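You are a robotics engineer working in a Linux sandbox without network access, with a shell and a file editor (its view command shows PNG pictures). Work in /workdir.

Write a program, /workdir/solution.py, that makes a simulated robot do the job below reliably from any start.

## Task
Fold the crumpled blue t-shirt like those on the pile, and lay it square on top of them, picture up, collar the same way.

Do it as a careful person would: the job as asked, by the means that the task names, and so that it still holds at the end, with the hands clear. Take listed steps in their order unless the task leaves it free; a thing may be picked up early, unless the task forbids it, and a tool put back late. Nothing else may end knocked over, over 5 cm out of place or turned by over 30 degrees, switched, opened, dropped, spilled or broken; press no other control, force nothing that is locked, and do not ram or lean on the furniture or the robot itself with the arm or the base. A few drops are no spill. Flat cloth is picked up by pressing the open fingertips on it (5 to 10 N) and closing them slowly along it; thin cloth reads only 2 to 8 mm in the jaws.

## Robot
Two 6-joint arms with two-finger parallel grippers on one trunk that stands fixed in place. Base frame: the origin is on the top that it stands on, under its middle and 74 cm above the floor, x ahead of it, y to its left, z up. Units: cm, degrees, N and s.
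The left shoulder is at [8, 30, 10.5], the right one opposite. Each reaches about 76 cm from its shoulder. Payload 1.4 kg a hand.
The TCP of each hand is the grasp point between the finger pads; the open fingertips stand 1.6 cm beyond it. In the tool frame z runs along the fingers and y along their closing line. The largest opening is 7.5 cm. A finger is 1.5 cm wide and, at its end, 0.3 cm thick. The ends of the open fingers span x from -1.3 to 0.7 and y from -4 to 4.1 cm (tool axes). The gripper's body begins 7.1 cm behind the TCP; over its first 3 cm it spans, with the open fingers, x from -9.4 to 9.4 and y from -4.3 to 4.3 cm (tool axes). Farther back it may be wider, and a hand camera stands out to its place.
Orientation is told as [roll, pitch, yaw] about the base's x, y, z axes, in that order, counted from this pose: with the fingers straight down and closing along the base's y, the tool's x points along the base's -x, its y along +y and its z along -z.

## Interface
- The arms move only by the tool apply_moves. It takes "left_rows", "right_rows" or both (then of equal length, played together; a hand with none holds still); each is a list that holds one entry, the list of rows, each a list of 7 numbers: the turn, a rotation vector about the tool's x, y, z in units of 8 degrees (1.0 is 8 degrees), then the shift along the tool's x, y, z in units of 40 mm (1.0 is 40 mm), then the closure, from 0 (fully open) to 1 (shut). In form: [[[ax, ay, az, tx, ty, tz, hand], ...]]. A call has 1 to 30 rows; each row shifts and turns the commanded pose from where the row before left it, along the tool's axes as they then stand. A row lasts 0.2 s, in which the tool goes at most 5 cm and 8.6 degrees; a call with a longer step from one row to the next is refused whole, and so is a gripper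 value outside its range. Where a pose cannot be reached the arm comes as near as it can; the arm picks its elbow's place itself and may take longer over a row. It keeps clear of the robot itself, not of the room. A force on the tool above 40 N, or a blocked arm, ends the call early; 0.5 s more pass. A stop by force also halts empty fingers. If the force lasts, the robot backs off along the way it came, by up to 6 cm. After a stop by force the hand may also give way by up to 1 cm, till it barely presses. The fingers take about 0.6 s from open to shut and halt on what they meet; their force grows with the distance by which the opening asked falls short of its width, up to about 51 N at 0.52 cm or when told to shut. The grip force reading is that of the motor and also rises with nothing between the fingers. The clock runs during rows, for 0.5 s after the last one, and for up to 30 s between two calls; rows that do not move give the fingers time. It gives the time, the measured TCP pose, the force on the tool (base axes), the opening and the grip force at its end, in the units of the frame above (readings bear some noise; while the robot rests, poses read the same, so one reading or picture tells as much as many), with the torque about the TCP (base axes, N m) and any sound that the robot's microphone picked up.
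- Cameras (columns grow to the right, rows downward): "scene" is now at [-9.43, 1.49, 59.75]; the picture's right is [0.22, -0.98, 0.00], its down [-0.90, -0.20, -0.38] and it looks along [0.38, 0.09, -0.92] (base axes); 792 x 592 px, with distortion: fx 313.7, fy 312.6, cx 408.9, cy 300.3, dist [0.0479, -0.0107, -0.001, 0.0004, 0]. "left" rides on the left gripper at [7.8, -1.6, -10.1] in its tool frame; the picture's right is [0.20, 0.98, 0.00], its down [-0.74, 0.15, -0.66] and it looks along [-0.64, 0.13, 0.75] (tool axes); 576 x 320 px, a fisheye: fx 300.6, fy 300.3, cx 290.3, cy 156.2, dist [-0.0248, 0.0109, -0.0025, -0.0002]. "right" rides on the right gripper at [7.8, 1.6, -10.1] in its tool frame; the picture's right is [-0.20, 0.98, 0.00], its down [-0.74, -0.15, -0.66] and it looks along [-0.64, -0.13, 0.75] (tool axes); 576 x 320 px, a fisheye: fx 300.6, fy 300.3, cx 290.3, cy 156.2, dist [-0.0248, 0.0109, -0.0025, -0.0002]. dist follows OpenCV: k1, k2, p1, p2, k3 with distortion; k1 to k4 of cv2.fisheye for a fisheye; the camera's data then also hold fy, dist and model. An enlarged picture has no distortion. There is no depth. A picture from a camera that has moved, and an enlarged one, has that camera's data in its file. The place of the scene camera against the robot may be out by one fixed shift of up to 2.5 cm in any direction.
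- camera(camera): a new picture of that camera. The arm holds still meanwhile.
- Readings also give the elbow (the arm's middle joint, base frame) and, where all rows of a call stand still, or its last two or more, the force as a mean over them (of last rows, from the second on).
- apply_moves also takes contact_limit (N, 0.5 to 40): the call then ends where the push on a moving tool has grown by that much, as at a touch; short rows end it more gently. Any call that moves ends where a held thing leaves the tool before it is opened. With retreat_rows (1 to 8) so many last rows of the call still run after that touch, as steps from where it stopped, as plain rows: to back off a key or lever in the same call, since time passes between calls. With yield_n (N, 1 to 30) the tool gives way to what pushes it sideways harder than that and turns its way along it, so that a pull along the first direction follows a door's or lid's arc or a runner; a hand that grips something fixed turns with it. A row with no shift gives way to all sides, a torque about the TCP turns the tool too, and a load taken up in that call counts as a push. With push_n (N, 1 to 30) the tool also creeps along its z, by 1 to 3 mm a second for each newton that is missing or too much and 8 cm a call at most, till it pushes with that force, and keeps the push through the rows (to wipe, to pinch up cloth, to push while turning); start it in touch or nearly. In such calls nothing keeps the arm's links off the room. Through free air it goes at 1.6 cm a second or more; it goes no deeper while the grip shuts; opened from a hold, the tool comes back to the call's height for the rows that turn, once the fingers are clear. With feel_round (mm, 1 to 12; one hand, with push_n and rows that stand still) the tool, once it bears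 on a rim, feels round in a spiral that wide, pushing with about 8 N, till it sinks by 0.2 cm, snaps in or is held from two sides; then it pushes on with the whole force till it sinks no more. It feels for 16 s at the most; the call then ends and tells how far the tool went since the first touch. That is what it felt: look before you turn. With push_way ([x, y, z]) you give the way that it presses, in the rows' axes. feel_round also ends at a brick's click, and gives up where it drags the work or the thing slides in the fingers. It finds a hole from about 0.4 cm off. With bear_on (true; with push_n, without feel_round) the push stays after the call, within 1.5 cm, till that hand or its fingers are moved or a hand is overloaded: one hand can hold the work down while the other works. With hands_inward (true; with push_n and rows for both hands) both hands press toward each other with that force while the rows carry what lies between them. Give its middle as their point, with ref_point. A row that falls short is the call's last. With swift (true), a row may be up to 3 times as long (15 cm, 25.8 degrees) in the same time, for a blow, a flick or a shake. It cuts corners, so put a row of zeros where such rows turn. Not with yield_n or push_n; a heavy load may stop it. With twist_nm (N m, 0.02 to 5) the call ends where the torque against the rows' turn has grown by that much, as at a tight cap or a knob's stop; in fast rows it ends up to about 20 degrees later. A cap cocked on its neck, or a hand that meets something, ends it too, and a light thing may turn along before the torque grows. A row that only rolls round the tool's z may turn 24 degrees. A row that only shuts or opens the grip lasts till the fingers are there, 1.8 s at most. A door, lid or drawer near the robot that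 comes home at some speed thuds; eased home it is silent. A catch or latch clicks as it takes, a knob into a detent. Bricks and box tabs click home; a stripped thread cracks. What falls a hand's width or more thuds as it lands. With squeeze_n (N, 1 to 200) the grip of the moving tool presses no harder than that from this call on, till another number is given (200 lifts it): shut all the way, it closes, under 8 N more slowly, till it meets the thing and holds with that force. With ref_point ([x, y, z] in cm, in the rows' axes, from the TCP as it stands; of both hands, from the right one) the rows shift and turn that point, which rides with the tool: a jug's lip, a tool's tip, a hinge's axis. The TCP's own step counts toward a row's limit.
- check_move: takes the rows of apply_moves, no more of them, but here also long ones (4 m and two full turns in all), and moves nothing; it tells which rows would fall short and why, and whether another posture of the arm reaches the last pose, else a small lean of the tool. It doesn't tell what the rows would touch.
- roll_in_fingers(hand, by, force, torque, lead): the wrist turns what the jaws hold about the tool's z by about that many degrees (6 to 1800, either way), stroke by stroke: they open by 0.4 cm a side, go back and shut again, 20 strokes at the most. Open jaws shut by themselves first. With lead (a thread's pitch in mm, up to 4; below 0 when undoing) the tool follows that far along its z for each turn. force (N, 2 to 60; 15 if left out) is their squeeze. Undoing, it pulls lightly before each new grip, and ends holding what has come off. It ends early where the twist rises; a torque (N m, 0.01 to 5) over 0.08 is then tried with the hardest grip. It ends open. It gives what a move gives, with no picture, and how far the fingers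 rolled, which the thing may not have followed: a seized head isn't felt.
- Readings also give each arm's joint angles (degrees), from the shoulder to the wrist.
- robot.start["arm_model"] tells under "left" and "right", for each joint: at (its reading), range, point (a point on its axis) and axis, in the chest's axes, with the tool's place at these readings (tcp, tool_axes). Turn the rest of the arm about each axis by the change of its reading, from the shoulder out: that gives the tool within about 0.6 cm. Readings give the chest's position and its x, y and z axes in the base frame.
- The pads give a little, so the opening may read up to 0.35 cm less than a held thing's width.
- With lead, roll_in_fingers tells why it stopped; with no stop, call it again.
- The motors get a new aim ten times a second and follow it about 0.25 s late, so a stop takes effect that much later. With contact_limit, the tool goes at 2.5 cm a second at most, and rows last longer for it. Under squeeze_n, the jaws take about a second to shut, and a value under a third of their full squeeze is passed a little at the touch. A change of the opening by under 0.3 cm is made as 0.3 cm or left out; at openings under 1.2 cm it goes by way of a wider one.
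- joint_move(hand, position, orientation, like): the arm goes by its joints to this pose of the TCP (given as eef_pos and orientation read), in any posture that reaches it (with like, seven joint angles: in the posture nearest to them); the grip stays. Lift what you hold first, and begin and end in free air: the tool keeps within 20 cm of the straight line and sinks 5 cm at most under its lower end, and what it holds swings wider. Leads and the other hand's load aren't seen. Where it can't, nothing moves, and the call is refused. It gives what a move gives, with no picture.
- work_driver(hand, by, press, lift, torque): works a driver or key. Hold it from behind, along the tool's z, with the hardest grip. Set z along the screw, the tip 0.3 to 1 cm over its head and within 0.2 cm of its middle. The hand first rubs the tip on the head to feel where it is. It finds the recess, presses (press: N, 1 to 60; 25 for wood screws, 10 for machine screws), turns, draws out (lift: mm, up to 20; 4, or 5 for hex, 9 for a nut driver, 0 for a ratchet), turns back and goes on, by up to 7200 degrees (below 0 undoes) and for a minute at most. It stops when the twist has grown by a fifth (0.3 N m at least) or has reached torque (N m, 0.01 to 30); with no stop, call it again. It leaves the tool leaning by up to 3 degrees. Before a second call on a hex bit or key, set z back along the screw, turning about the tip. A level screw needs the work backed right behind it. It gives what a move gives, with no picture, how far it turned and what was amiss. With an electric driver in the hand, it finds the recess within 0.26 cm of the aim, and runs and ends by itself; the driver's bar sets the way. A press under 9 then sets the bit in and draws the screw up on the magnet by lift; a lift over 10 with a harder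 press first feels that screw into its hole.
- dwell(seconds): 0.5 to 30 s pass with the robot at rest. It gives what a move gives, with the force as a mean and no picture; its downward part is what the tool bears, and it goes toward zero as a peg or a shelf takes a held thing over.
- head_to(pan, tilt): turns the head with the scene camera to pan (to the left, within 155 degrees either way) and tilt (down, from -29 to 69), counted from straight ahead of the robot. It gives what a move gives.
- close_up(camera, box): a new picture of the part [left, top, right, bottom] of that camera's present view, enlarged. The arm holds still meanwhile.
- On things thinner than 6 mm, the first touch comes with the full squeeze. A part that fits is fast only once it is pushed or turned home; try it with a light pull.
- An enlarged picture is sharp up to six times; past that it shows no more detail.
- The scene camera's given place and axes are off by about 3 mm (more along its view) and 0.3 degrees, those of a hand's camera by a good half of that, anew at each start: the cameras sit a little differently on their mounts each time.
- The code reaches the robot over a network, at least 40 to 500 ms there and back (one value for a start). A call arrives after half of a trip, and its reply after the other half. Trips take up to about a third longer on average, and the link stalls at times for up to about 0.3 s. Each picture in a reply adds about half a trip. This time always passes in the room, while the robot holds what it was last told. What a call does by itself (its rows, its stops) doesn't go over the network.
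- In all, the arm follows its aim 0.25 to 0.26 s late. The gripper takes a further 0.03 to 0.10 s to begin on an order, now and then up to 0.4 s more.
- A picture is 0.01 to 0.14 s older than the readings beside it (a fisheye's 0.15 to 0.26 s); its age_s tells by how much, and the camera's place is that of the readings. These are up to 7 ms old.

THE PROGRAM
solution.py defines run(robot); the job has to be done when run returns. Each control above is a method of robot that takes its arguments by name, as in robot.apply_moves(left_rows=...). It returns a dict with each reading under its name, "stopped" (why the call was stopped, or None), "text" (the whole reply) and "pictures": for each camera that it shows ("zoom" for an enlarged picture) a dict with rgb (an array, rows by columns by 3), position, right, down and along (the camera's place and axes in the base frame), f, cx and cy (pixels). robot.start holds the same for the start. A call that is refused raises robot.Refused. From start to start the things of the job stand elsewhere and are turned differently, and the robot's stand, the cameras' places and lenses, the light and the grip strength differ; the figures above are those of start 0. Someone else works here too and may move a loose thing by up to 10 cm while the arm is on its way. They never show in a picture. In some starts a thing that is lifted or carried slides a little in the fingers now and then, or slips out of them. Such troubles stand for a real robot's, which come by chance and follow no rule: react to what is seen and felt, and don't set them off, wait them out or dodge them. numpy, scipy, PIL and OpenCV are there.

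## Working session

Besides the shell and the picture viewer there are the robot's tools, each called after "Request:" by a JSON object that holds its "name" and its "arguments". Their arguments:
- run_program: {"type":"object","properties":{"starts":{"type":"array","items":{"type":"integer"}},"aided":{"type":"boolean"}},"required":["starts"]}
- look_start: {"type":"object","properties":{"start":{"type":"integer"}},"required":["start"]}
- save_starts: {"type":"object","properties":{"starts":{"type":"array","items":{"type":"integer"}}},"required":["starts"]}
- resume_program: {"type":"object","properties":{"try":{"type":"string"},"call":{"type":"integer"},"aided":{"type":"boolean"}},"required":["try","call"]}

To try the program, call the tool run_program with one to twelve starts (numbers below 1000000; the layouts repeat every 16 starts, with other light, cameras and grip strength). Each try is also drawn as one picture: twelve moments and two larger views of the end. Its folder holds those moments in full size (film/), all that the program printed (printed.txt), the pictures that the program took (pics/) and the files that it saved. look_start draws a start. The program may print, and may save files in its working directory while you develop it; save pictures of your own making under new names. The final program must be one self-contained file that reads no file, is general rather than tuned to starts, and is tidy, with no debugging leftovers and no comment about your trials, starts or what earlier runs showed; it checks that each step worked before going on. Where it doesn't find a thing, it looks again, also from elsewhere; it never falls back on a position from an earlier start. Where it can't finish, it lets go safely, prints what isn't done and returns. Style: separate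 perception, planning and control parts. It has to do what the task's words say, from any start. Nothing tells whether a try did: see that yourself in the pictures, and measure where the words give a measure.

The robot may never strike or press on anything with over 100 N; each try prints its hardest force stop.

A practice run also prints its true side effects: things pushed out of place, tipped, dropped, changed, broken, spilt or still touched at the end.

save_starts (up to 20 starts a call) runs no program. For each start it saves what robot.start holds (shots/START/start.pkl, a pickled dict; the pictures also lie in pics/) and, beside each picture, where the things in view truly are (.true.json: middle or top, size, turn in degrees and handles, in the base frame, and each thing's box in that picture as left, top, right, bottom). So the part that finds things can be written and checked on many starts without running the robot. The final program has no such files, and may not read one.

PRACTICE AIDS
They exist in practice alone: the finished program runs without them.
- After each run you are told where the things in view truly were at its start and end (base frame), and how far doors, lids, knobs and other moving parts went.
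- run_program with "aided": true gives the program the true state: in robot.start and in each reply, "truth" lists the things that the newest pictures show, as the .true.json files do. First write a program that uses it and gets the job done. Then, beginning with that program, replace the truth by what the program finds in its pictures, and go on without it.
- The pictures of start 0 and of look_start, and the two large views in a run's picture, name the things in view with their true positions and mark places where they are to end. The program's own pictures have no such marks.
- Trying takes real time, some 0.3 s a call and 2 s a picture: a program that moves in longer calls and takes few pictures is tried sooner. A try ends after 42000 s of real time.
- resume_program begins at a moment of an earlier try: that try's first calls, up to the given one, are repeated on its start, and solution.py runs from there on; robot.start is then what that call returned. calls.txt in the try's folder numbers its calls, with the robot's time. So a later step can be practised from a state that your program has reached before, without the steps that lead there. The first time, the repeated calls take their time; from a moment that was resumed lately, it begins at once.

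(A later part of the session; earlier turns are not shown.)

```bash
cd /workdir; cat src/c_shirt.py src/d_motion.py
```

```text
# ======================================================================
# Perception: the shirt
# ======================================================================

# The flat shirt, measured from the middle of its print: across (toward the orange stripe) and toward the collar.
HALF_WIDTH = 16.0
HEM_LEVEL = -26.0
SHOULDER_LEVEL = 14.3
NECK_LEVEL = 16.3
WAIST_LEVEL = -6.5

Strip = namedtuple("Strip", "waist up width")


class Outline:
    """The closed edge of a patch of cloth, counter-clockwise in even steps, with its corners and stitched stretches."""

    STEP = 0.25

    def __init__(self, view, cloth):
        contour = max(cv2.findContours(cloth.astype(np.uint8), cv2.RETR_EXTERNAL, cv2.CHAIN_APPROX_NONE)[0], key=len)
        raw = ndimage.gaussian_filter1d(view.low + contour[:, 0, ::-1] / view.scale, 1.5, axis=0, mode="wrap")
        if cv2.contourArea(raw.astype(np.float32), oriented=True) < 0:
            raw = raw[::-1]
        length = np.r_[0, np.cumsum(norm(np.diff(raw, axis=0)))]
        self.points = np.stack([np.interp(np.arange(0, length[-1], self.STEP), length, column) for column in raw.T], 1)
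        self.inward = unit(heading(self.ahead(0.75) - self.ahead(-0.75)) + 90)
        self.stitch = self.stitching(view)

    def ahead(self, distance):
        return np.roll(self.points, -round(distance / self.STEP), 0)

    def bend(self, reach):
        """By how many degrees the edge turns at each point, between the points so far before and after it."""
        return wrap(heading(self.ahead(reach) - self.points) - heading(self.points - self.ahead(-reach)))

    def stitching(self, view):
        """How much darker a thin line is, that runs beside the edge as the seam of a hem does."""
        depths = np.arange(0.5, 2.5, 0.1)
        shade = np.log(view.at(view.colour[..., 1:].mean(-1), self.points[:, None] + depths[:, None] * self.inward[:, None]) + 0.02)
        shade = ndimage.gaussian_filter(shade, (2.0, 0.7), mode=("wrap", "nearest"))
        line = np.minimum(shade[:, :-8], shade[:, 8:]) - shade[:, 4:-4]
        return ndimage.gaussian_filter1d(np.clip(line.max(1), 0, 0.12), 4, mode="wrap")

    def corners(self):
        bend = self.bend(2.0)
        return np.nonzero((bend > 40) & (bend == ndimage.maximum_filter1d(bend, 13, mode="wrap")))[0]


class Sight:
    """The shirt as it lies on the table."""

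    def __init__(self, view, cloth, room):
        self.view, self.cloth, self.outline, self.print = view, cloth, Outline(view, cloth), Print(view, cloth)
        points = self.outline.points
        self.free = (room.table.margin(points) > 1.0) & ~room.pile.hides(points, 1.6)
        self.area, self.centre = cloth.sum() / view.scale ** 2, view.xy[cloth].mean(0)

    def inside(self, index, depth):
        """The place on the cloth that lies so deep behind this point of the outline."""
        near = self.view.xy[self.cloth & (norm(self.view.xy - self.outline.points[index]) < depth + 1.5)]
        way = near.mean(0) - self.outline.points[index]
        return self.outline.points[index] + depth * way / norm(way)

    def hem(self):
        """The two ends, counter-clockwise, of a straight edge with square corners that is stitched or lies below the print."""
        outline, best, most = self.outline, None, 0.62
        for first, last in itertools.permutations(outline.corners(), 2):
            stretch = (first + np.arange((last - first) % len(outline.points) + 1)) % len(outline.points)
            ends = outline.points[[first, last]]
            chord, inward = norm(ends[1] - ends[0]), heading(ends[1] - ends[0]) + 90
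            if not (26 < chord < 2 * HALF_WIDTH + 2.5 and len(stretch) * outline.STEP < 1.055 * chord and self.free[stretch].all()):
                continue
            flanks = heading(np.array([outline.ahead(-3.5)[first], outline.ahead(3.5)[last]]) - ends)
            if np.abs(wrap(flanks - inward)).max() > 30 or np.abs((outline.points[stretch] - ends[0]) @ unit(inward)).max() > 2.8:
                continue
            evidence = np.minimum(outline.stitch[stretch] / 0.035, 1).mean()
            if self.print.centre is not None:
                askew, aside = abs(wrap(self.print.up - inward)), abs((self.print.centre - ends.mean(0)) @ unit(inward - 90))
                evidence += 1 if askew < 15 and aside < 4 else -1 if askew > 45 else 0
            if evidence > most:
                best, most = ends, evidence
        return best

    def edge(self, facing, across, along):
        """The free points of the outline in a window of the print's frame that face this way (0: to the orange side)."""
        points = (self.outline.points - self.print.centre) @ turn2(self.print.up - 90)
        outward = heading(-self.outline.inward) - self.print.up + 90
        inside = ((points > [across[0], along[0]]) & (points < [across[1], along[1]])).all(1)
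        return points[inside & self.free & (np.abs(wrap(outward - facing)) < 50)]

    def place(self, across, along):
        return self.print.centre + turn2(self.print.up - 90) @ [across, along]

    def fold_line(self, half):
        """Two places near the hem and the shoulder of a flat, face-up shirt, so far to the red side of its middle."""
        if not self.print.whole:
            return None
        side = self.edge(180, (-HALF_WIDTH - 4, -HALF_WIDTH + 3.5), (HEM_LEVEL + 2, HEM_LEVEL + 14))
        hem = self.edge(-90, (-half - 3, -half + 3), (HEM_LEVEL - 3, HEM_LEVEL + 3))
        shoulder = self.edge(110, (-half - 1, -half + 1), (SHOULDER_LEVEL - 2.5, SHOULDER_LEVEL + 2.5))
        if len(side) < 20 or len(hem) < 10 or len(shoulder) < 4:
            return None
        across = np.percentile(side[:, 0], 20) + HALF_WIDTH - half
        return self.place((across - half) / 2, np.median(hem[:, 1]) + 2.0), self.place(-half, np.median(shoulder[:, 1]) - 1.6)

    def strip(self, width):
        """The middle, heading, width and length of a face-up shirt whose sides are folded under; else None."""
        if not self.print.whole:
            return None
        sides = [self.edge(facing, across, (HEM_LEVEL + 2, 10)) for facing, across in ((180, (-13, -6)), (0, (6, 13)))]
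        if min(len(side) for side in sides) < 80:
            return None
        slope, middle = np.mean([np.polyfit(side[:, 1], side[:, 0], 1) for side in sides], 0)
        up = self.print.up - np.degrees(np.arctan(slope))
        points = (self.outline.points - self.place(middle, 0)) @ turn2(up - 90)
        body = points[(points[:, 1] > HEM_LEVEL + 3) & (points[:, 1] < 9)]
        edges = np.array([np.median(body[body[:, 0] * sign > 0, 0]) for sign in (-1, 1)])
        hem = np.median(points[(points[:, 1] < -15) & (np.abs(points[:, 0]) < 6), 1])
        neck = points[:, 1].max()
        sticking_out = max(points[:, 0].max() - edges[1], edges[0] - points[:, 0].min(), hem - points[:, 1].min())
        log("   strip", edges, middle, hem, neck, sticking_out)  # DEV
        if abs(np.ptp(edges) - width) > 2.5 or abs(middle) > 2 or sticking_out > 2 or abs(neck - hem - NECK_LEVEL + HEM_LEVEL) > 3:
            return None
        return Strip(self.place(middle, 0) + turn2(up - 90) @ [edges.mean(), WAIST_LEVEL], up, np.ptp(edges))
# ======================================================================
# Planning: arm motion
# ======================================================================

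CLEARANCES = 1.4, 2.4, 3.6
TIP = 1.6


def tool_axes(attitude):
    """Tool axes for (yaw, lean, tilt): the fingers lean toward the heading yaw, and tilt to its left."""
    (c, cl, ct), (s, sl, st) = (f(np.radians(np.moveaxis(attitude, -1, 0))) for f in (np.cos, np.sin))
    ahead, y, up = np.stack([c, s, 0 * c], -1), np.stack([-s * ct, c * ct, st], -1), np.stack([s * st, -c * st, ct], -1)
    cl, sl = cl[..., None], sl[..., None]
    return np.stack([-ahead * cl - up * sl, y, ahead * sl - up * cl], -1)


def shortfall(values, least):
    return np.maximum(0, least - values) ** 2


class ArmModel:
    """Closed-form kinematics of one arm, and balls that cover its links."""

    HAND = np.array([[0.3, 4.3, 1.6, 0.6], [0.3, -4.3, 1.6, 0.6], [-0.6, 6.5, -6.5, 1.1], [-0.6, -6.5, -6.5, 1.1],
                     [-8.7, 5.2, -6.2, 1.4], [-8.7, -5.2, -6.2, 1.4], [-4.2, 7.8, -11.7, 1.0], [-4.2, -7.8, -11.7, 1.0],
                     [-4.4, 0.0, -9.0, 3.8], [-5.0, 0.0, -18.5, 5.6], [8.5, 2.2, -11.5, 1.7], [3.8, 0.7, -13.0, 1.2]])
    RADII = np.r_[HAND[:, 3], 4.3, 3.5, 4.0, 5.0, 6.0]
    ELBOW = 15
    MAST = (([-0.4, 0.0, 0.0], [-1.6, 0.0, 3.2], 6.0), ([1.6, 0.0, 7.0], [-19.0, 0.0, 56.5], 1.8))

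    def __init__(self, start, side):
        model = start["arm_model"][side]
        chest = np.array(start["chest position"])
        point = np.array(model["point"]) + chest
        tcp, axes = np.array(model["tcp"]) + chest, np.array(model["tool_axes"]).T
        self.base = point[0, :2]
        self.shoulder = np.array([norm(point[1, :2] - self.base), point[1, 2]])
        self.upper, self.fore = norm(point[3] - point[1]), norm(point[4] - point[3])
        wrist = point[6] + axes[:, 2] * ((point[5] - point[6]) @ axes[:, 2])
        self.wrist, self.neck = axes.T @ (wrist - tcp), norm(wrist - point[4])
        fore = point[4] - point[3]
        at = model["at"]
        self.crank = np.degrees(np.arctan2(fore[2], norm(fore[:2]))) + at[1] + at[3]
        self.limits = np.array(model["range"])[[1, 3, 4, 5, 6]]
        self.hand = np.vstack([self.HAND[:, :3] * [1, -np.sign(self.base[1]), 1], self.wrist])

    def solve(self, pose):
        """Returns the margins to the joints' limits (degrees) and the balls' centres."""
        p, axes = pose[..., :3], tool_axes(pose[..., 3:6])
        hand = p[..., None, :] + np.einsum("...ij,kj->...ki", axes, self.hand - [0, 0, TIP])
        flat = hand[..., -1, :2] - self.base
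        r = norm(flat) + 1e-9
        out = np.concatenate([flat / r[..., None], 0 * r[..., None]], -1)
        up = np.array([0.0, 0.0, 1.0])
        across = np.cross(up, out)
        z = axes[..., 2]
        pitch = np.arctan2((z * out).sum(-1), -z[..., 2])
        sway = np.degrees(np.arcsin(np.clip((z * across).sum(-1), -1, 1)))
        axis5 = out * np.cos(pitch)[..., None] + up * np.sin(pitch)[..., None]
        roll = np.degrees(np.arctan2((axes[..., 1] * axis5).sum(-1), -(axes[..., 0] * axis5).sum(-1)))
        dr = r - self.neck * np.sin(pitch) - self.shoulder[0]
        dz = hand[..., -1, 2] + self.neck * np.cos(pitch) - self.shoulder[1]
        d = np.hypot(dr, dz)
        rise = np.arctan2(dz, dr) + np.arccos(
            np.clip((d * d + self.upper ** 2 - self.fore ** 2) / (2 * d * self.upper), -1, 1))
        er, ez = self.upper * np.cos(rise), self.upper * np.sin(rise)
        q2 = 90 - np.degrees(rise)
        q3 = self.crank - q2 - np.degrees(np.arctan2(dz - ez, dr - er))
        q = np.stack([q2, q3, 180 - np.degrees(pitch) - q2 - q3, 90 + sway, roll], -1)
        reach = np.stack([8 * (self.upper + self.fore - d), 2 * (r - 4), 62 - np.abs(sway)], -1)
        margins = np.concatenate([q - self.limits[:, 0], self.limits[:, 1] - q, reach], -1)

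        def place(a, b):
            return np.r_[self.base, 0] + out * (a + self.shoulder[0])[..., None] + up * (b + self.shoulder[1])[..., None]

        joint4, elbow = place(dr, dz), place(er, ez)
        links = [joint4, (2 * joint4 + elbow) / 3, (joint4 + 2 * elbow) / 3, elbow, place(er / 2, ez / 2)]
        return margins, np.concatenate([hand[..., :-1, :], np.stack(links, -2)], -2)

    def trouble(self, margins, balls, room, clearance):
        """Zero for a pose that is well within reach and clear of the mast, the room and the arm itself."""
        hand, radii = balls[..., :len(self.HAND), :], self.HAND[:, 3]
        foot, up = np.r_[self.base, 0.0], np.array([0.0, 0.0, 1.0])
        gaps = [segment_distance(balls, np.array(a), np.array(b)) - r - self.RADII for a, b, r in self.MAST]
        gaps += [segment_distance(hand, f, f + 8 * up) - 4.2 - radii for f in (foot, foot * [1, -1, 1])]
        gaps += [segment_distance(hand, foot + self.shoulder[1] * up, balls[..., self.ELBOW, None, :]) - 6.0 - radii,
                 hand[..., 2:, 2] - room.floor(hand[..., 2:, :2]) - radii[2:] + 0.7,
                 room.wall_distance(balls[..., :2]) - self.RADII]
        return shortfall(margins / 3, 1.5).sum(-1) + shortfall(np.concatenate(gaps, -1), clearance).sum(-1)


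class MotionPlanner:
    """Turns way points into rows. A pose is the fingertips' x, y, z, and yaw, lean, tilt and grip; the attitude gives way."""

    SPACING = np.array([3.0, 3.0, 3.0, 12.0, 12.0, 12.0, 1.0])
    SLACK = np.array([14.0, 20.0, 20.0])

    def __init__(self, start, room):
        self.models, self.room = {side: ArmModel(start, side) for side in SIDES}, room

    def azimuth(self, side, xy):
        return float(heading(np.asarray(xy[:2]) - self.models[side].base))

    def trouble(self, poses, clearance=CLEARANCES[0]):
        """The trouble of poses of one hand or of both, given by side."""
        solved = {side: self.models[side].solve(pose) for side, pose in poses.items()}
        total = sum(self.models[side].trouble(*solved[side], self.room, clearance) for side in poses)
        if len(poses) == 2:
            left, right = (solved[side][1] for side in SIDES)
            square = (left ** 2).sum(-1)[..., :, None] + (right ** 2).sum(-1)[..., None, :] - 2 * left @ right.swapaxes(-1, -2)
            gaps = np.sqrt(np.maximum(square, 0)) - ArmModel.RADII[:, None] - ArmModel.RADII
            total = total + shortfall(gaps, clearance + 1.2).sum((-1, -2))
        return total

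    def knots(self, poses, ways):
        """Both hands' wished poses at close steps, as an array of step, side and pose."""
        count = len(next(iter(ways.values())))
        table = [[poses[side] for side in SIDES]]
        for k in range(count):
            table.append([[old if side not in ways or ways[side][k][i] is None else ways[side][k][i] for i, old in enumerate(pose)]
                          for side, pose in zip(SIDES, table[-1])])
        table = np.array(table, float)
        counts = np.ceil(norm(np.diff(table, axis=0) / self.SPACING).max(1) + 1e-6).astype(int)
        return np.concatenate([table[:1]] + [np.linspace(a, b, n + 1)[1:] for a, b, n in zip(table, table[1:], counts)])

    def relax(self, wished, moving, clearance):
        """Bends the attitudes of the moving hands as little as will avoid trouble. Returns the poses and their cost."""
        low = wished[1:, moving, 2] - self.room.floor(wished[1:, moving, :2]) < 2.9
        weight = np.ones(low.shape + (3,)) / self.SLACK ** 2
        weight[..., 2] *= 1 + 60 * low
        weight[-1] *= 6
        probes = np.vstack([np.zeros(3 * len(moving)), 0.05 * np.eye(3 * len(moving))]).reshape(-1, 1, len(moving), 3)

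        def cost(flat):
            bend = flat.reshape(weight.shape)
            poses = np.repeat(wished[None, 1:], len(probes), 0)
            poses[:, :, moving, 3:6] += bend + probes
            trouble = 60 * self.trouble({side: poses[:, :, k] for k, side in enumerate(SIDES)}, clearance)
            jerk = np.diff(bend, axis=0, prepend=0)
            slope = (trouble[1:] - trouble[0]).T.reshape(bend.shape) / 0.05 + 2 * weight * bend - 0.04 * np.diff(jerk, axis=0, append=0)
            return trouble[0].sum() + (weight * bend ** 2).sum() + 0.02 * (jerk ** 2).sum(), slope.ravel()

        outward = np.radians(heading(wished[1:, moving, :2] - [self.models[SIDES[k]].base for k in moving]) - wished[1:, moving, 3])
        guesses = [0 * weight, np.stack([0 * outward, 45 * np.cos(outward), 45 * np.sin(outward)], -1) - wished[1:, moving, 3:6] * [0, 1, 1]]
        best = None
        for guess in guesses:
            if best is None or best.fun > 8 * len(wished):
                result = optimize.minimize(cost, guess.ravel(), jac=True, method="L-BFGS-B", options={"maxiter": 120, "ftol": 1e-5})
                best = result if best is None or result.fun < best.fun else best
        poses = wished.copy()
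        poses[1:, moving, 3:6] += best.x.reshape(weight.shape)
        return poses, best.fun

    def settle(self, poses, goals, clearance):
        """The poses nearest to these goals that are free of trouble."""
        wished = self.knots(poses, {side: [point] for side, point in goals.items()})[-1]
        settled = self.relax(np.array([wished] * 4), [k for k, side in enumerate(SIDES) if side in goals], clearance)[0][-1]
        return {side: settled[k] for k, side in enumerate(SIDES) if side in goals}

    def plan(self, poses, ways, speed, clearance):
        """One pose per row for each hand that has way points (in which None keeps a value)."""
        moving = [k for k, side in enumerate(SIDES) if side in ways]
        path, _ = self.relax(self.knots(poses, ways), moving, clearance)
        axes = tool_axes(path[..., 3:6])
        turns = np.degrees(np.arccos(np.clip(((axes[1:] * axes[:-1]).sum((-1, -2)) - 1) / 2, -1, 1)))
        steps = np.abs(np.diff(path, axis=0))
        clock = np.r_[0, np.cumsum(np.max([norm(steps[..., :3]) / (0.2 * speed), turns / 7.8, steps[..., 6] / 0.3], (0, 2)) + 1e-6)]
        count = int(np.ceil(clock[-1]))
        pace = np.r_[0.3, 0.7, np.ones(count - 2), 0.7, 0.3] if count > 2 else np.ones(count)
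        times = np.cumsum(pace) / pace.sum() * clock[-1]
        return {SIDES[k]: np.stack([np.interp(times, clock, column) for column in path[:, k].T], 1) for k in moving}
```

```bash
cd /workdir; cat src/d_steps.py
```

```text
# ======================================================================
# Planning: where to take the cloth and how to lay it
# ======================================================================

class CreasePlanner:
    """Chooses grasps and the way points of each laying. It moves nothing."""

    def __init__(self, motion):
        self.motion, self.room, self.failed = motion, motion.room, []

    def crowding(self, points, margin, gap):
        """How badly cloth at these places would hang over the table's edge or lie on the pile."""
        return (shortfall(self.room.table.margin(points), margin) + shortfall(self.room.pile.distance(points), gap)).sum(-1)

    def grasp(self, side, xy, yaw, turn=180.0):
        """The cost and the grasp at xy that is easiest with this yaw, or with it turned by multiples of turn."""
        azimuth = self.motion.azimuth(side, xy)
        yaws = azimuth + wrap(yaw + turn * np.arange(round(360 / turn)) - azimuth)
        poses = np.array([[*xy, self.room.floor(xy), a, lean, 0, 1] for a in yaws for lean in (0, -20, 20, 40)])
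        costs = self.motion.trouble({side: poses}) + ((poses[:, 3] - azimuth) / 120) ** 2 + np.abs(poses[:, 4]) / 200
        return costs.min() + shortfall(self.room.table.margin(xy), 2.5), (xy, poses[costs.argmin(), 3:6])

    def best_grasp(self, side, sight, merit, depth=2.6):
        """The grasp behind the point of the outline that has the most merit, is in reach and has not just failed."""
        merit = np.where(sight.free, merit, -np.inf)
        for _ in range(40):
            index = merit.argmax()
            xy = sight.inside(index, depth)
            cost, grasp = self.grasp(side, xy, heading(xy - sight.outline.points[index]))
            if cost < 1.5 and np.isfinite(merit[index]) and all(norm(xy - place) > 2 for place in self.failed):
                return grasp
            merit[norm(sight.outline.points - sight.outline.points[index]) < 1.5] = -np.inf
        raise Setback(f"no edge of the shirt is in reach of the {side} hand")

    def loose_end(self, sight, laid_out):
        """A hand and its grasp on the end of a sleeve, if possible. The red side belongs in the right hand."""
        offsets = sight.outline.points - sight.centre
        if laid_out:
            side = "right" if sight.print.stripes else "left"
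            return side, self.best_grasp(side, sight, offsets @ unit(150))
        stitched = ndimage.uniform_filter1d(np.minimum(sight.outline.stitch, 0.06), 44, mode="wrap")
        return "right", self.best_grasp("right", sight, stitched + 0.0008 * norm(offsets))

    def tail(self, side, sight, held):
        """The grasp on the end that is farthest from the held place; where the print shows, on the collar's side."""
        offsets = sight.outline.points - held
        merit = norm(offsets)
        if sight.print.up is not None:
            merit = merit + 0.6 * offsets @ unit(sight.print.up) * (merit > merit.max() - 8)
        return self.best_grasp(side, sight, merit)

    def apex(self, sight, ends):
        """After a laying by two ends: the farthest tip of the cloth, and the end that is farther from it."""
        line = ends["left"] - ends["right"]
        merit = (sight.outline.points - ends["right"]) @ unit(heading(line) - 90) + sight.outline.bend(2.0) / 30
        tip = sight.outline.points[np.where(sight.free, merit, -np.inf).argmax()]
        keeper = max(SIDES, key=lambda side: norm(ends[side] - tip))
        offsets = sight.outline.points - ends[keeper]
        outward = (ends[keeper] - ends[OTHER[keeper]]) / norm(line)
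        return {keeper: self.best_grasp(keeper, sight, offsets @ outward - 0.5 * norm(offsets)),
                OTHER[keeper]: self.best_grasp(OTHER[keeper], sight, merit)}

    def hem_grasps(self, hem):
        """Both hands' grasps on the hem's corners; None where they are out of reach."""
        along = (hem[1] - hem[0]) / norm(hem[1] - hem[0])
        inward = turn2(90) @ along
        right, left = sorted([hem[0] + 2.5 * along + 2.3 * inward, hem[1] - 2.5 * along + 2.3 * inward], key=lambda xy: xy[1])
        normal = heading(left - right) - 90
        options = {"right": self.grasp("right", right, normal + 25, 360), "left": self.grasp("left", left, normal - 25, 360)}
        return None if max(cost for cost, _ in options.values()) > 1.5 else {side: option[1] for side, option in options.items()}

    @staticmethod
    def pair(stations, span, attitudes):
        """Way points for two hands so far apart, from stations (middle, z, heading from the right hand to the left)."""
        return {side: [goal(middle + sign * span / 2 * unit(line), z, np.add(attitudes[side], [line, 0, 0])) for middle, z, line in stations]
                for side, sign in (("left", 1), ("right", -1))}

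    def trail(self, side, xy):
        """One hand lets the shirt hang, and then draws it out across the table."""
        sign = 1 if side == "right" else -1
        lane = min(np.arange(19.0, 26.0), key=lambda x: self.crowding(np.array([[x + 9, 19 * sign], [x, -21 * sign]]), 4, 1) + (x - 24) ** 2 / 20)
        way = [goal((lane + dx, sign * y), z, (sign * 60, 30, 0))
               for dx, y, z in ((0, 8, 38.5), (0, 18.5, 51.5), (0, 18.5, 43.5), (-1, -15.5, 6.5), (-1, -19.5, 2.1))]
        return {side: [goal(xy, 13.5)] + way[:2]}, {side: way[2:]}

    def lane(self):
        """Where along y the hem of a hanging shirt has the most room in front of the robot."""
        return min(np.arange(-6.0, 8.0, 0.5), key=lambda y: self.crowding(np.array([[30.5, y - 16], [30.5, y + 16]]), 6, 4) + y * y / 20)

    def hang(self, places):
        """Both hands lift the shirt clear of the table."""
        span, middle = norm(places["left"] - places["right"]), (places["left"] + places["right"]) / 2
        line = 90 + wrap(heading(places["left"] - places["right"]) - 90)
        return self.pair([(middle, 12.5, line), (np.array([37.5, self.lane()]), 41, 90)], span, {"left": (-115, 20, 0), "right": (-65, 20, 0)})

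    def show_tail(self, span):
        """Lays the lower part of a hanging shirt flat, and gathers the rest behind it."""
        y, attitudes = self.lane(), {"left": (-115, 10, 0), "right": (-65, 10, 0)}
        return [self.pair([(np.array([x, y]), z, 90)], min(span, most), attitudes)
                for x, z, most in ((37.5, 38, 50), (14.3, 14.5, 38), (12.8, 8, 33), (14, 2.5, 31))]

    def spread(self, places):
        """Lets the shirt hang by its hem, turns it, and lays it flat with the collar to the left."""
        span, middle = norm(places["left"] - places["right"]), (places["left"] + places["right"]) / 2
        line = 90 + wrap(heading(places["left"] - places["right"]) - 90)
        marks = np.array([[6.8, 2], [6.8, 41], [16, 41]])
        corner = min((np.array(xy, float) for xy in itertools.product(range(13, 19), range(-25, -15))),
                     key=lambda xy: self.crowding(xy + marks, 5, 1) + ((xy - [16, -19]) ** 2).sum() / 10)
        end, attitudes = corner + [HALF_WIDTH, 1.0], {"left": (-115, 0, 0), "right": (-65, 0, 0)}
        hang = self.pair([(middle, 16.5, line), (np.array([32, 4]), 47, 70), (end + [0, 42], 47, 0)], span, attitudes)
        lay = self.pair([(end + [0, 42], 43, 0), (end + [0, 3], 4.6, 0), (end, 1.8, 0)], span, attitudes)
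        return hang, lay

    def fold_grasps(self, line):
        """The grasps on the two ends of a fold line: the right hand at the hem, the left one at the shoulder."""
        up = heading(line[1] - line[0])
        options = {"right": self.grasp("right", line[0], up, 360), "left": self.grasp("left", line[1], up - 180, 360)}
        return None if max(cost for cost, _ in options.values()) > 1.5 else {side: option[1] for side, option in options.items()}

    def fold_sides(self, places, width):
        """Lifts the shirt by one fold line and lays it to and fro, so that both sides end up under its middle."""
        span, middle = norm(places["left"] - places["right"]), (places["left"] + places["right"]) / 2
        line, bases = heading(places["left"] - places["right"]), np.array([model.base for model in self.motion.models.values()])

        def cost(place):
            hem, up = np.array(place[:2]), place[2]
            marks = hem + np.array([[width, 0], [width, 40], [width - 3, 42], [0, 2], [0, 39]]) @ turn2(up - 90).T
            cramped = shortfall(norm(marks[3:, None] - bases), 14).sum() + shortfall(marks[3:, 0], 12).sum()
            return self.crowding(marks[:3], -0.3, 1) + cramped + (hem[0] - 16) ** 2 / 12 + (up - 90) ** 2 / 60

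        *hem, up = min(itertools.product(np.arange(10, 20, 0.5), np.arange(-24, -10, 0.5), (84, 87, 90, 93)), key=cost)
        edge, across = hem + (2 + span / 2) * unit(up), unit(up - 90)
        attitudes = {"left": (-180, 0, 25), "right": (0, 0, -25)}
        hang = self.pair([(middle + 2 * across, 14.5, line), (edge + 11.5 * across, 34.5, up)], span, attitudes)
        path = ((9.7, 31.5), (13.2, 24.3), (19.5, 18.2), (10.2, 9.1), (3, 3.0), (0.5, 1.1))
        return hang, self.pair([(edge + s * across, z, up) for s, z in path], span, attitudes)

    @staticmethod
    def waist_grasps(strip):
        """Both hands' grasps on the line along which a strip is folded in half."""
        across = (strip.width / 2 - P["inset"]) * unit(strip.up - 90)
        return {"right": (strip.waist - across, (strip.up - 90, P["rlean"], 0)), "left": (strip.waist + across, (strip.up - 90, P["llean"], 0))}

    def stack(self, places):
        """Lifts a strip by its waist, and lays the two hanging halves on the pile with the collar's half on top."""
        span, middle = norm(places["left"] - places["right"]), (places["left"] + places["right"]) / 2
        line, pile = heading(places["left"] - places["right"]), self.room.pile
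        attitudes, turned = {"left": (0, P["llean"], 0), "right": (0, P["rlean"], 0)}, line + wrap(pile.up - 90 - line)

        def over_pile(path):
            return [(pile.centre + v * unit(pile.up), pile.height + z, turned) for v, z in path]

        lift = self.pair([(middle, P["lift"], line)], span, attitudes)
        return lift, self.pair(over_pile(P["carry"]), span + P["stretch"], attitudes), self.pair(over_pile(P["lay"]), span + P["stretch"], attitudes)
```

```bash
cd /workdir; cat src/e_control.py src/g_job.py; cat dev/devtools.py dev/mk.sh
```

```text
# ======================================================================
# Control: arms and camera
# ======================================================================

OPENING = 7.5


def goal(xy=(None, None), z=None, attitude=(None, None, None), width=None):
    return xy[0], xy[1], z, *attitude, None if width is None else 1 - width / OPENING


class Setback(Exception):
    """A step did not work as planned."""


class Hands:
    """Moves the arms along planned paths and keeps track of their commanded poses."""

    def __init__(self, robot, planner):
        self.robot, self.planner, self.reading, self.pose = robot, planner, robot.start, {}
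        self.astray = True
        for side in SIDES:
            self.adopt_reading(side, 1 - self.width(side) / OPENING)

    def position(self, side):
        return self.reading[side + "_eef_pos"] + self.rotation(side).apply([0, 0, -TIP])

    def lag(self, side):
        return self.pose[side][:3] - self.position(side)

    def rotation(self, side):
        return Rotation.from_euler("xyz", self.reading[side + "_orientation"], degrees=True)

    def width(self, side):
        return self.reading[side + "_gripper_width"]

    def holds(self, side):
        return 0.08 < self.width(side) < 2.5 and self.pose[side][6] > 0.95

    def confirm(self, sides=SIDES):
        for side in sides:
            if not self.holds(side):
                raise Setback(f"the {side} hand holds nothing")

    def adopt_reading(self, side, grip):
        yaw, tilt, lean = self.rotation(side).as_euler("ZXY", degrees=True)
        azimuth = self.planner.azimuth(side, self.position(side))
        self.pose[side] = np.r_[self.position(side), azimuth + wrap(yaw - azimuth), -lean, tilt, np.clip(grip, 0, 1)]

    def rows(self, side, path):
        """The rows that lead from the commanded pose through these poses."""
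        poses = np.vstack([self.pose[side], path])
        axes = tool_axes(poses[:, 3:6])
        back = axes[:-1].swapaxes(1, 2)
        turns = Rotation.from_matrix(back @ axes[1:]).as_rotvec(degrees=True) / 8
        shifts = np.einsum("kij,kj->ki", back, np.diff(poses[:, :3] - TIP * axes[:, :, 2], axis=0)) / 4
        return [np.column_stack([turns, shifts, np.clip(poses[1:, 6], 0, 1)]).tolist()]

    def play(self, paths):
        """Runs one pose per row, and goes on after a row that fell only a little short."""
        done, count = 0, len(next(iter(paths.values())))
        while done < count:
            part = {side: path[done:done + 30] for side, path in paths.items()}
            self.reading = self.robot.apply_moves(**{side + "_rows": self.rows(side, path) for side, path in part.items()})
            short = np.array(re.findall(r"row (\d+): [^;]*; short by ([\d.]+) cm and ([\d.]+) deg", self.reading["text"]), float).reshape(-1, 3)
            done += int(short[:, 0].min(initial=min(30, count - done)))
            self.pose.update({side: np.array(path[done - 1]) for side, path in paths.items()})
            trace(self)  # DEV
            self.astray = self.astray or len(short) > 0 or bool(self.reading["stopped"])
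            if self.reading["stopped"] or (short[:, 1:] > [0.8, 5.0]).any():
                for side in paths:
                    self.adopt_reading(side, self.pose[side][6])
                raise Setback(self.reading["stopped"] or "a pose was out of reach")

    def reachable(self, paths):
        count = len(next(iter(paths.values())))
        picks = np.linspace(0, count - 1, min(count, 30)).round().astype(int)
        reply = self.robot.check_move(**{side + "_rows": self.rows(side, path[picks]) for side, path in paths.items()})
        if "fall short" in reply["text"]: log("   CHECK", reply["text"])  # DEV
        return "fall short" not in reply["text"]

    def move(self, ways, speed=22.0, rest=0):
        """Plans a move through the way points, with more clearance where the robot would refuse it, and runs it."""
        for clearance in CLEARANCES:
            paths = self.planner.plan(self.pose, ways, speed, clearance)
            audit(self, paths)  # DEV
            if self.reachable(paths):
                break
        self.play({side: np.vstack([path] + [path[-1:]] * rest) for side, path in paths.items()})

    def steadied(self, ways):
        """The way points, shifted against the present lag of the hands."""
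        lags = {side: np.clip(self.lag(side), -2, 2) for side in ways}
        return {side: [(*(point[:3] + lags[side]), *point[3:]) for point in way] for side, way in ways.items()}

    def pinch(self, grasps, width):
        """Presses the open fingertips on the cloth at side -> (xy, attitude) and closes them along it. Empty hands try harder."""
        for effort in range(3):
            self.press_and_close({side: goal(xy, self.planner.room.floor(xy) - 0.55 - 0.5 * effort - 0.013 * norm(xy - self.planner.models[side].base),
                                             attitude, min(width + 0.8 * effort, 7.2)) for side, (xy, attitude) in grasps.items()}, 3.4 if effort else 9.5)
            grasps = {side: grasp for side, grasp in grasps.items() if not self.holds(side)}
            if not grasps:
                return
        raise Setback("the fingers caught no cloth")

    def press_and_close(self, goals, height):
        for clearance in CLEARANCES:
            pressed = self.planner.settle(self.pose, goals, clearance)
            self.move({side: [pose + [0, 0, rise, 0, 0, 0, 0] for rise in (height, 3.4)] for side, pose in pressed.items()})
            paths = {side: np.tile(pose, (10, 1)) for side, pose in pressed.items()}
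            for side, path in paths.items():
                path[:, :2] += 0.6 * np.clip(self.lag(side)[:2], -0.8, 0.8)
                path[:, 2] += 1.6, 0.7, 0.2, 0.1, 0, -0.1, 0, -0.1, 0, 0.1
                path[3:9, 6], path[9, 6] = np.linspace(path[0, 6], 1, 6), 1
            if self.reachable(paths):
                break
        self.play(paths)

    def stretch(self, most):
        """Moves the hands apart in steps till the cloth between them is taut, or they are so far apart."""
        while True:
            span = self.pose["left"][:3] - self.pose["right"][:3]
            step, before = min(3.0, most - norm(span)), norm(self.position("left") - self.position("right"))
            if step < 1.5:
                return
            shift = np.r_[span / norm(span) * step / 4, np.zeros(4)]
            self.play({"left": self.pose["left"] + [shift, 2 * shift], "right": self.pose["right"] - [shift, 2 * shift]})
            after = norm(self.position("left") - self.position("right"))
            if norm(span) + step - after > 3.0 and after - before < 0.6 * step:
                self.play({"left": self.pose["left"] - [shift], "right": self.pose["right"] + [shift]})
                return

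    def release(self, sides=SIDES, width=3.5):
        self.play({side: np.array([[*self.pose[side][:2], self.pose[side][2] + 0.15 * k, *self.pose[side][3:6], min(self.pose[side][6], 1 - opening / OPENING)]
                                   for k, opening in enumerate((width / 2, width, width))]) for side in sides})

    def park(self, sides=SIDES):
        """Takes the open hands up and out of the camera's view. After a cut-off move, their commanded poses are set anew."""
        self.move({side: [goal(z=max(self.pose[side][2], self.planner.room.floor(self.pose[side][:2]) + 9.5), width=4.0),
                          goal(self.planner.models[side].base * [1, 0.97] + [19.5, 0], 20.5, (0, 20, 0))] for side in sides})
        if self.astray:
            for side in sides:
                axes = tool_axes(self.pose[side][3:6])
                self.reading = self.robot.joint_move(hand=side, position=(self.pose[side][:3] - TIP * axes[:, 2]).tolist(),
                                                     orientation=Rotation.from_matrix(axes * [-1, 1, -1]).as_euler("xyz", degrees=True).tolist())
                trace(self)  # DEV
            self.astray = len(sides) < len(SIDES)


class Eye:
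    """Takes enlarged pictures with the head's camera and corrects the camera's place."""

    def __init__(self, robot):
        self.robot, self.shift, self.wide = robot, np.zeros(3), None

    def aim(self, pan, tilt):
        self.robot.head_to(pan=pan, tilt=tilt)
        self.wide = self.robot.camera(camera="scene")["pictures"]["scene"]

    def shoot(self, low, high):
        """A picture of the part of the table between these corners."""
        corners = raised(np.array(list(itertools.product(*zip(low, high)))), 0.0)
        pixels = project({key: np.asarray(value) for key, value in self.wide.items()}, corners - self.shift)
        limit = np.array(self.wide["rgb"].shape[1::-1]) - 1
        box = np.r_[np.clip(pixels.min(0) - 8, 0, limit - 40), np.clip(pixels.max(0) + 8, 40, limit)]
        picture = self.robot.close_up(camera="scene", box=[int(v) for v in box])["pictures"]["zoom"]
        picture = {key: np.asarray(value) for key, value in picture.items()}
        return dict(picture, position=picture["position"] + self.shift)

    def calibrate(self):
        shift = camera_shift(self.shoot((-2, -30), (14, 30)))
        if shift is not None:
            self.shift = self.shift + shift
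        return shift is not None
# ======================================================================
# Control: the job
# ======================================================================

class Job:
    """Looks at the shirt, does the step that its state calls for, and looks again."""

    AREA = (0, -42), (88, 52)
    STRIP_WIDTH = 18.0

    def __init__(self, robot):
        self.eye, self.room = Eye(robot), Room()
        motion = MotionPlanner(robot.start, self.room)
        self.hands, self.steps = Hands(robot, motion), CreasePlanner(motion)
        self.stage, self.ends = "heap", None

    def survey(self):
        """Finds the camera's true place, the table and the pile."""
        self.hands.park()
        for pan, tilt in ((0, 58), (8, 64), (-8, 54)):
            self.eye.aim(pan, tilt)
            if self.eye.calibrate():
                picture = self.eye.shoot(*self.AREA)
                self.room.table = Table(picture)
                self.room.pile = find_pile(TopView(picture, self.room.table, *self.AREA, 5, 0.0))
                if self.room.pile:
                    return True
        return False

    def look(self):
        table = self.room.table
        wide = TopView(self.eye.shoot(*self.AREA), table, *self.AREA, 5, 0.0)
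        self.room.pile = find_pile(wide) or self.room.pile
        patches = wide.patches(wide.cloth & ~self.room.pile.hides(wide.xy, 0.8), 60)
        if not patches:
            raise Setback("the shirt is not in view")
        low, high = wide.xy[patches[0]].min(0) - 3, wide.xy[patches[0]].max(0) + 3
        view = TopView(self.eye.shoot(low, high), table, low, high, 10, 0.4)
        patches = view.patches(view.cloth & ~self.room.pile.hides(view.xy, 0.8), 50)
        if not patches:
            raise Setback("the shirt is not in view")
        sight = Sight(view, patches[0], self.room)
        keep(self, sight)  # DEV
        return sight

    def places(self):
        return {side: self.hands.pose[side][:2] for side in SIDES}

    def let_go(self):
        self.hands.release()
        self.hands.park()

    def take(self, grasps, width, thickest=2.5):
        try:
            self.hands.pinch(grasps, width)
            if max(self.hands.width(side) for side in grasps) > thickest:
                raise Setback("the fingers caught too many layers")
        except Setback:
            self.steps.failed += [xy for xy, _ in grasps.values()]
            raise
        self.steps.failed.clear()

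    def draw_out(self, side, grasp):
        """Draws the shirt out by one loose end, and takes the opposite end with the other hand."""
        mark(self, "loose", {side: grasp})  # DEV
        self.take({side: grasp}, 3.5, 2.5 if self.steps.failed or self.stage != "heap" else 0.62)
        self.stage = "heap"
        hang, lay = self.steps.trail(side, grasp[0])
        self.hands.move(hang, rest=3)
        self.hands.confirm([side])
        self.hands.move(lay, speed=18)
        self.hands.confirm([side])
        grasp = self.steps.tail(OTHER[side], self.look(), self.places()[side])
        mark(self, "tail", {OTHER[side]: grasp})  # DEV
        self.take({OTHER[side]: grasp}, 3.2)
        self.hang_out()

    def hang_out(self):
        """Lets the shirt hang between the hands and lays it so that its lower edge shows."""
        self.hands.move(self.steps.hang(self.places()), speed=20)
        self.hands.stretch(44.0)
        self.hands.confirm()
        ways = self.steps.show_tail(norm(self.places()["left"] - self.places()["right"]))
        self.hands.move({side: [way[side][0] for way in ways] for side in SIDES}, speed=16)
        ends = self.places()
        self.let_go()
        self.ends = ends

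    def spread(self, grasps):
        self.take(grasps, 3.2)
        self.stage = "heap"
        hang, lay = self.steps.spread({side: xy for side, (xy, _) in grasps.items()})
        self.hands.move(hang, speed=18, rest=3)
        self.hands.confirm()
        self.hands.move(lay, speed=15)
        self.stage = "laid out"
        self.let_go()

    def fold_sides(self, grasps):
        self.take(grasps, 4.5)
        hang, lay = self.steps.fold_sides({side: xy for side, (xy, _) in grasps.items()}, self.STRIP_WIDTH)
        self.hands.move(hang, speed=16, rest=3)
        self.hands.confirm()
        self.hands.move(lay, speed=11)
        self.let_go()

    def stack(self, strip):
        grasps = self.steps.waist_grasps(strip)
        mark(self, "strip", grasps)  # DEV
        self.take(grasps, P["open"])
        lift, carry, lay = self.steps.stack({side: xy for side, (xy, _) in grasps.items()})
        self.hands.move(lift, speed=P["vlift"], rest=2)
        snap(self)  # DEV
        self.hands.confirm()
        self.hands.move(carry, speed=P["vcarry"], rest=3)
        snap(self)  # DEV
        self.hands.confirm()
        self.hands.move(self.hands.steadied(lay), speed=P["vlay"])
        snap(self)  # DEV
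        self.hands.release(width=P["release"])
        snap(self)  # DEV
        away = -5 * unit(self.room.pile.up)
        self.hands.move({side: [goal(xy + away, self.hands.pose[side][2] + 1)] for side, xy in self.places().items()}, speed=10)
        self.hands.park()

    def look_at_pile(self):
        low, high = self.room.pile.centre - 22, self.room.pile.centre + 22
        self.eye.shoot(*self.AREA)  # DEV
        view = TopView(self.eye.shoot(low, high), self.room.table, low, high, 10, self.room.pile.height + FOLDED_HEIGHT)
        keep(self, None)  # DEV
        return view

    def advance(self):
        sight, ends, self.ends = self.look(), self.ends, None
        strip = sight.strip(self.STRIP_WIDTH)
        if strip:
            self.stack(strip)
            mark(self, "done", {}, self.look_at_pile())  # DEV
            inspect(self)  # DEV
            return True
        line = sight.fold_line(8.1)
        grasps = line and self.steps.fold_grasps(line)
        if grasps:
            mark(self, "sides", grasps)  # DEV
            return self.fold_sides(grasps)
        hem = sight.hem()
        grasps = hem is not None and not self.steps.failed and self.steps.hem_grasps(hem)
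        if grasps:
            mark(self, "hem", grasps)  # DEV
            return self.spread(grasps)
        if ends:
            grasps = self.steps.apex(sight, ends)
            mark(self, "apex", grasps)  # DEV
            self.take(grasps, 3.2)
            return self.hang_out()
        return self.draw_out(*self.steps.loose_end(sight, self.stage == "laid out"))


def run(robot):
    job = Job(robot)
    restore(job)  # DEV
    if not job.survey():
        print("Not done: the pile of folded shirts was not found.")
        return
    for _ in range(STEPS):
        try:
            if job.advance():
                return
        except Setback as setback:
            log("SETBACK", setback)  # DEV
            job.let_go()
        if enough(job): break  # DEV
    try: mark(job, "end", {}, job.look())  # DEV
    except Setback: pass  # DEV
import time, json, pickle
np.set_printoptions(precision=1, suppress=True, linewidth=220)
T0 = time.time()
def log(*a):
    with open("log.txt", "a") as f: print(*a, file=f)
def truth(h):
    t = h.reading.get('truth')
    if t:
        t = t['things'] if isinstance(t, dict) else t
        x = [x for x in t if x['name'] == 'blue t-shirt']
        if x: h.sh = x[0]
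    return getattr(h, 'sh', None)
def trace(h):
    import traceback
    a = h.reading
    names = [f.name for f in traceback.extract_stack()[:-2] if f.filename.endswith('solution.py')][-2:]
    L = f"[{'>'.join(names)}] t={a['t']} w={time.time()-T0:.0f} " + (f"STOP {a['stopped']} " if a['stopped'] else "")
    for k in SIDES:
        L += f"| {k[0]} {h.position(k)} e{h.position(k) - h.pose[k][:3]} a{h.pose[k][3:6].round().astype(int)} F{a[k + '_force'][2]} w{a[k + '_gripper_width']} "
    x = truth(h)
    if x: L += f"\n      H{x['own_corners'][:2]} S{x['own_corners'][2:]} N{x['neck']} open {x['lies_open']} top {x['top_z']}".replace(", ", ",")
    log(L)
    extra = [l for l in a["text"].split("\n") if not l.startswith(("t:", "left_", "right_", "chest", "head pan", "left joints allow", "right joints allow"))]
    if any(extra): log("   TEXT", extra, a.get("left_joint angles"), a.get("right_joint angles"))
    with open("states.txt", "a") as f: print(repr(str(a["t"])), ":", {k: h.pose[k].round(4).tolist() for k in SIDES}, ",", file=f)
def audit(h, paths):
    n = len(next(iter(paths.values())))
    tr = h.planner.trouble({k: paths.get(k, np.tile(h.pose[k], (n, 1))) for k in SIDES})
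    if tr.max() > 0.6: log(f"   audit trouble {tr.max():.1f} at row {tr.argmax()} of {n}")
def restore(job):
    h = job.hands; st = globals().get("STATES", {})
    ts = [t for t in st if float(t) <= h.reading.get("t", 0) + 1e-6]
    if ts:
        t = max(ts, key=float)
        for k in SIDES:
            h.pose[k] = np.array(st[t][k])
            if globals().get("OLD_TCP"): h.pose[k][:3] += TIP * tool_axes(h.pose[k][3:6])[:, 2]
        log("state restored", t)
    shoot = job.eye.shoot
    def spy(low, high):
        job.last = getattr(job, 'last', [])[-1:] + [(shoot(low, high), low, high)]; return job.last[-1][0]
    job.eye.shoot = spy
COUNT = [0]
def keep(job, sight):
    job.sight = sight; COUNT[0] += 1
    pickle.dump(dict(pics=job.last, white=job.room.table.white, edge=job.room.table.edge, pile=vars(job.room.pile), truth=truth(job.hands), t=job.hands.reading['t'], ends=getattr(job, 'ends', None)), open(f"look{COUNT[0]:02d}.pkl", "wb"))
def mark(job, label, grasps, sight=None):
    log("==", COUNT[0], label, {k: (np.asarray(g[0]), np.asarray(g[1])) for k, g in grasps.items()}, "t", job.hands.reading['t'])
    with open("marks.txt", "a") as f: print(json.dumps([COUNT[0], label, {k: [*map(float, g[0]), *map(float, g[1])] for k, g in grasps.items()}]), file=f)
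def enough(job): return job.hands.reading['t'] - job.hands.robot.start.get('t', 0) > LIMIT

def snap(job):
    if P.get("snap", 1):
        xy = (job.hands.pose["left"][:2] + job.hands.pose["right"][:2]) / 2
        job.hands.robot.camera(camera="scene")
P = dict(inset=2.2, rlean=42, llean=-10, open=7.0, lift=24, carry=[(13, 24)], lay=[(13, 21.5), (-6, 4.0), (-8.8, 2.8)], vlift=14, vcarry=16, vlay=11, release=3.0, stretch=0.8, snap=0)

def inspect(job):
    h, pile = job.hands, job.room.pile
    u, v = pile.axes.T
    t = truth(h)
    if t: log("RESULT corners", ((np.array(t["corners"])[:, :2] - pile.centre) @ pile.axes).tolist(), "top", t["top_z"], t)
    job.eye.shoot(pile.centre - 15, pile.centre + 15)
    if not P.get("inspect", 1): return
    try:
        h.move({"right": [goal(pile.centre - 19 * u - 4 * v, 9, (pile.up - 90, 35, 0), 7.5)]}); h.robot.camera(camera="right")
        h.move({"right": [goal(pile.centre - 22 * v - 6 * u, 12, (pile.up - 30, 25, 0))]}); h.robot.camera(camera="right")
        h.park(["right"])
        h.move({"left": [goal(pile.centre + 19 * v - 2 * u, 10, (pile.up - 175, 25, 0), 7.5)]}); h.robot.camera(camera="left")
        h.park(["left"])
    except Setback as e: log("inspect", e)
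#!/bin/bash
# mk.sh limit [extra.py] [try]
cd /workdir/dev
{ cat ../src/a_head.py ../src/b_view.py ../src/c_shirt.py ../src/d_motion.py ../src/d_steps.py ../src/e_control.py ../src/g_job.py devtools.py; echo "STEPS = 30"; echo "LIMIT = $1"; if [ -n "$3" ]; then echo "STATES = {"; cat ../runs/$3/states.txt; echo "}"; fi; if [ -n "$2" ]; then cat $2; fi; } > ../solution.py; python3 -m py_compile ../solution.py; date
```

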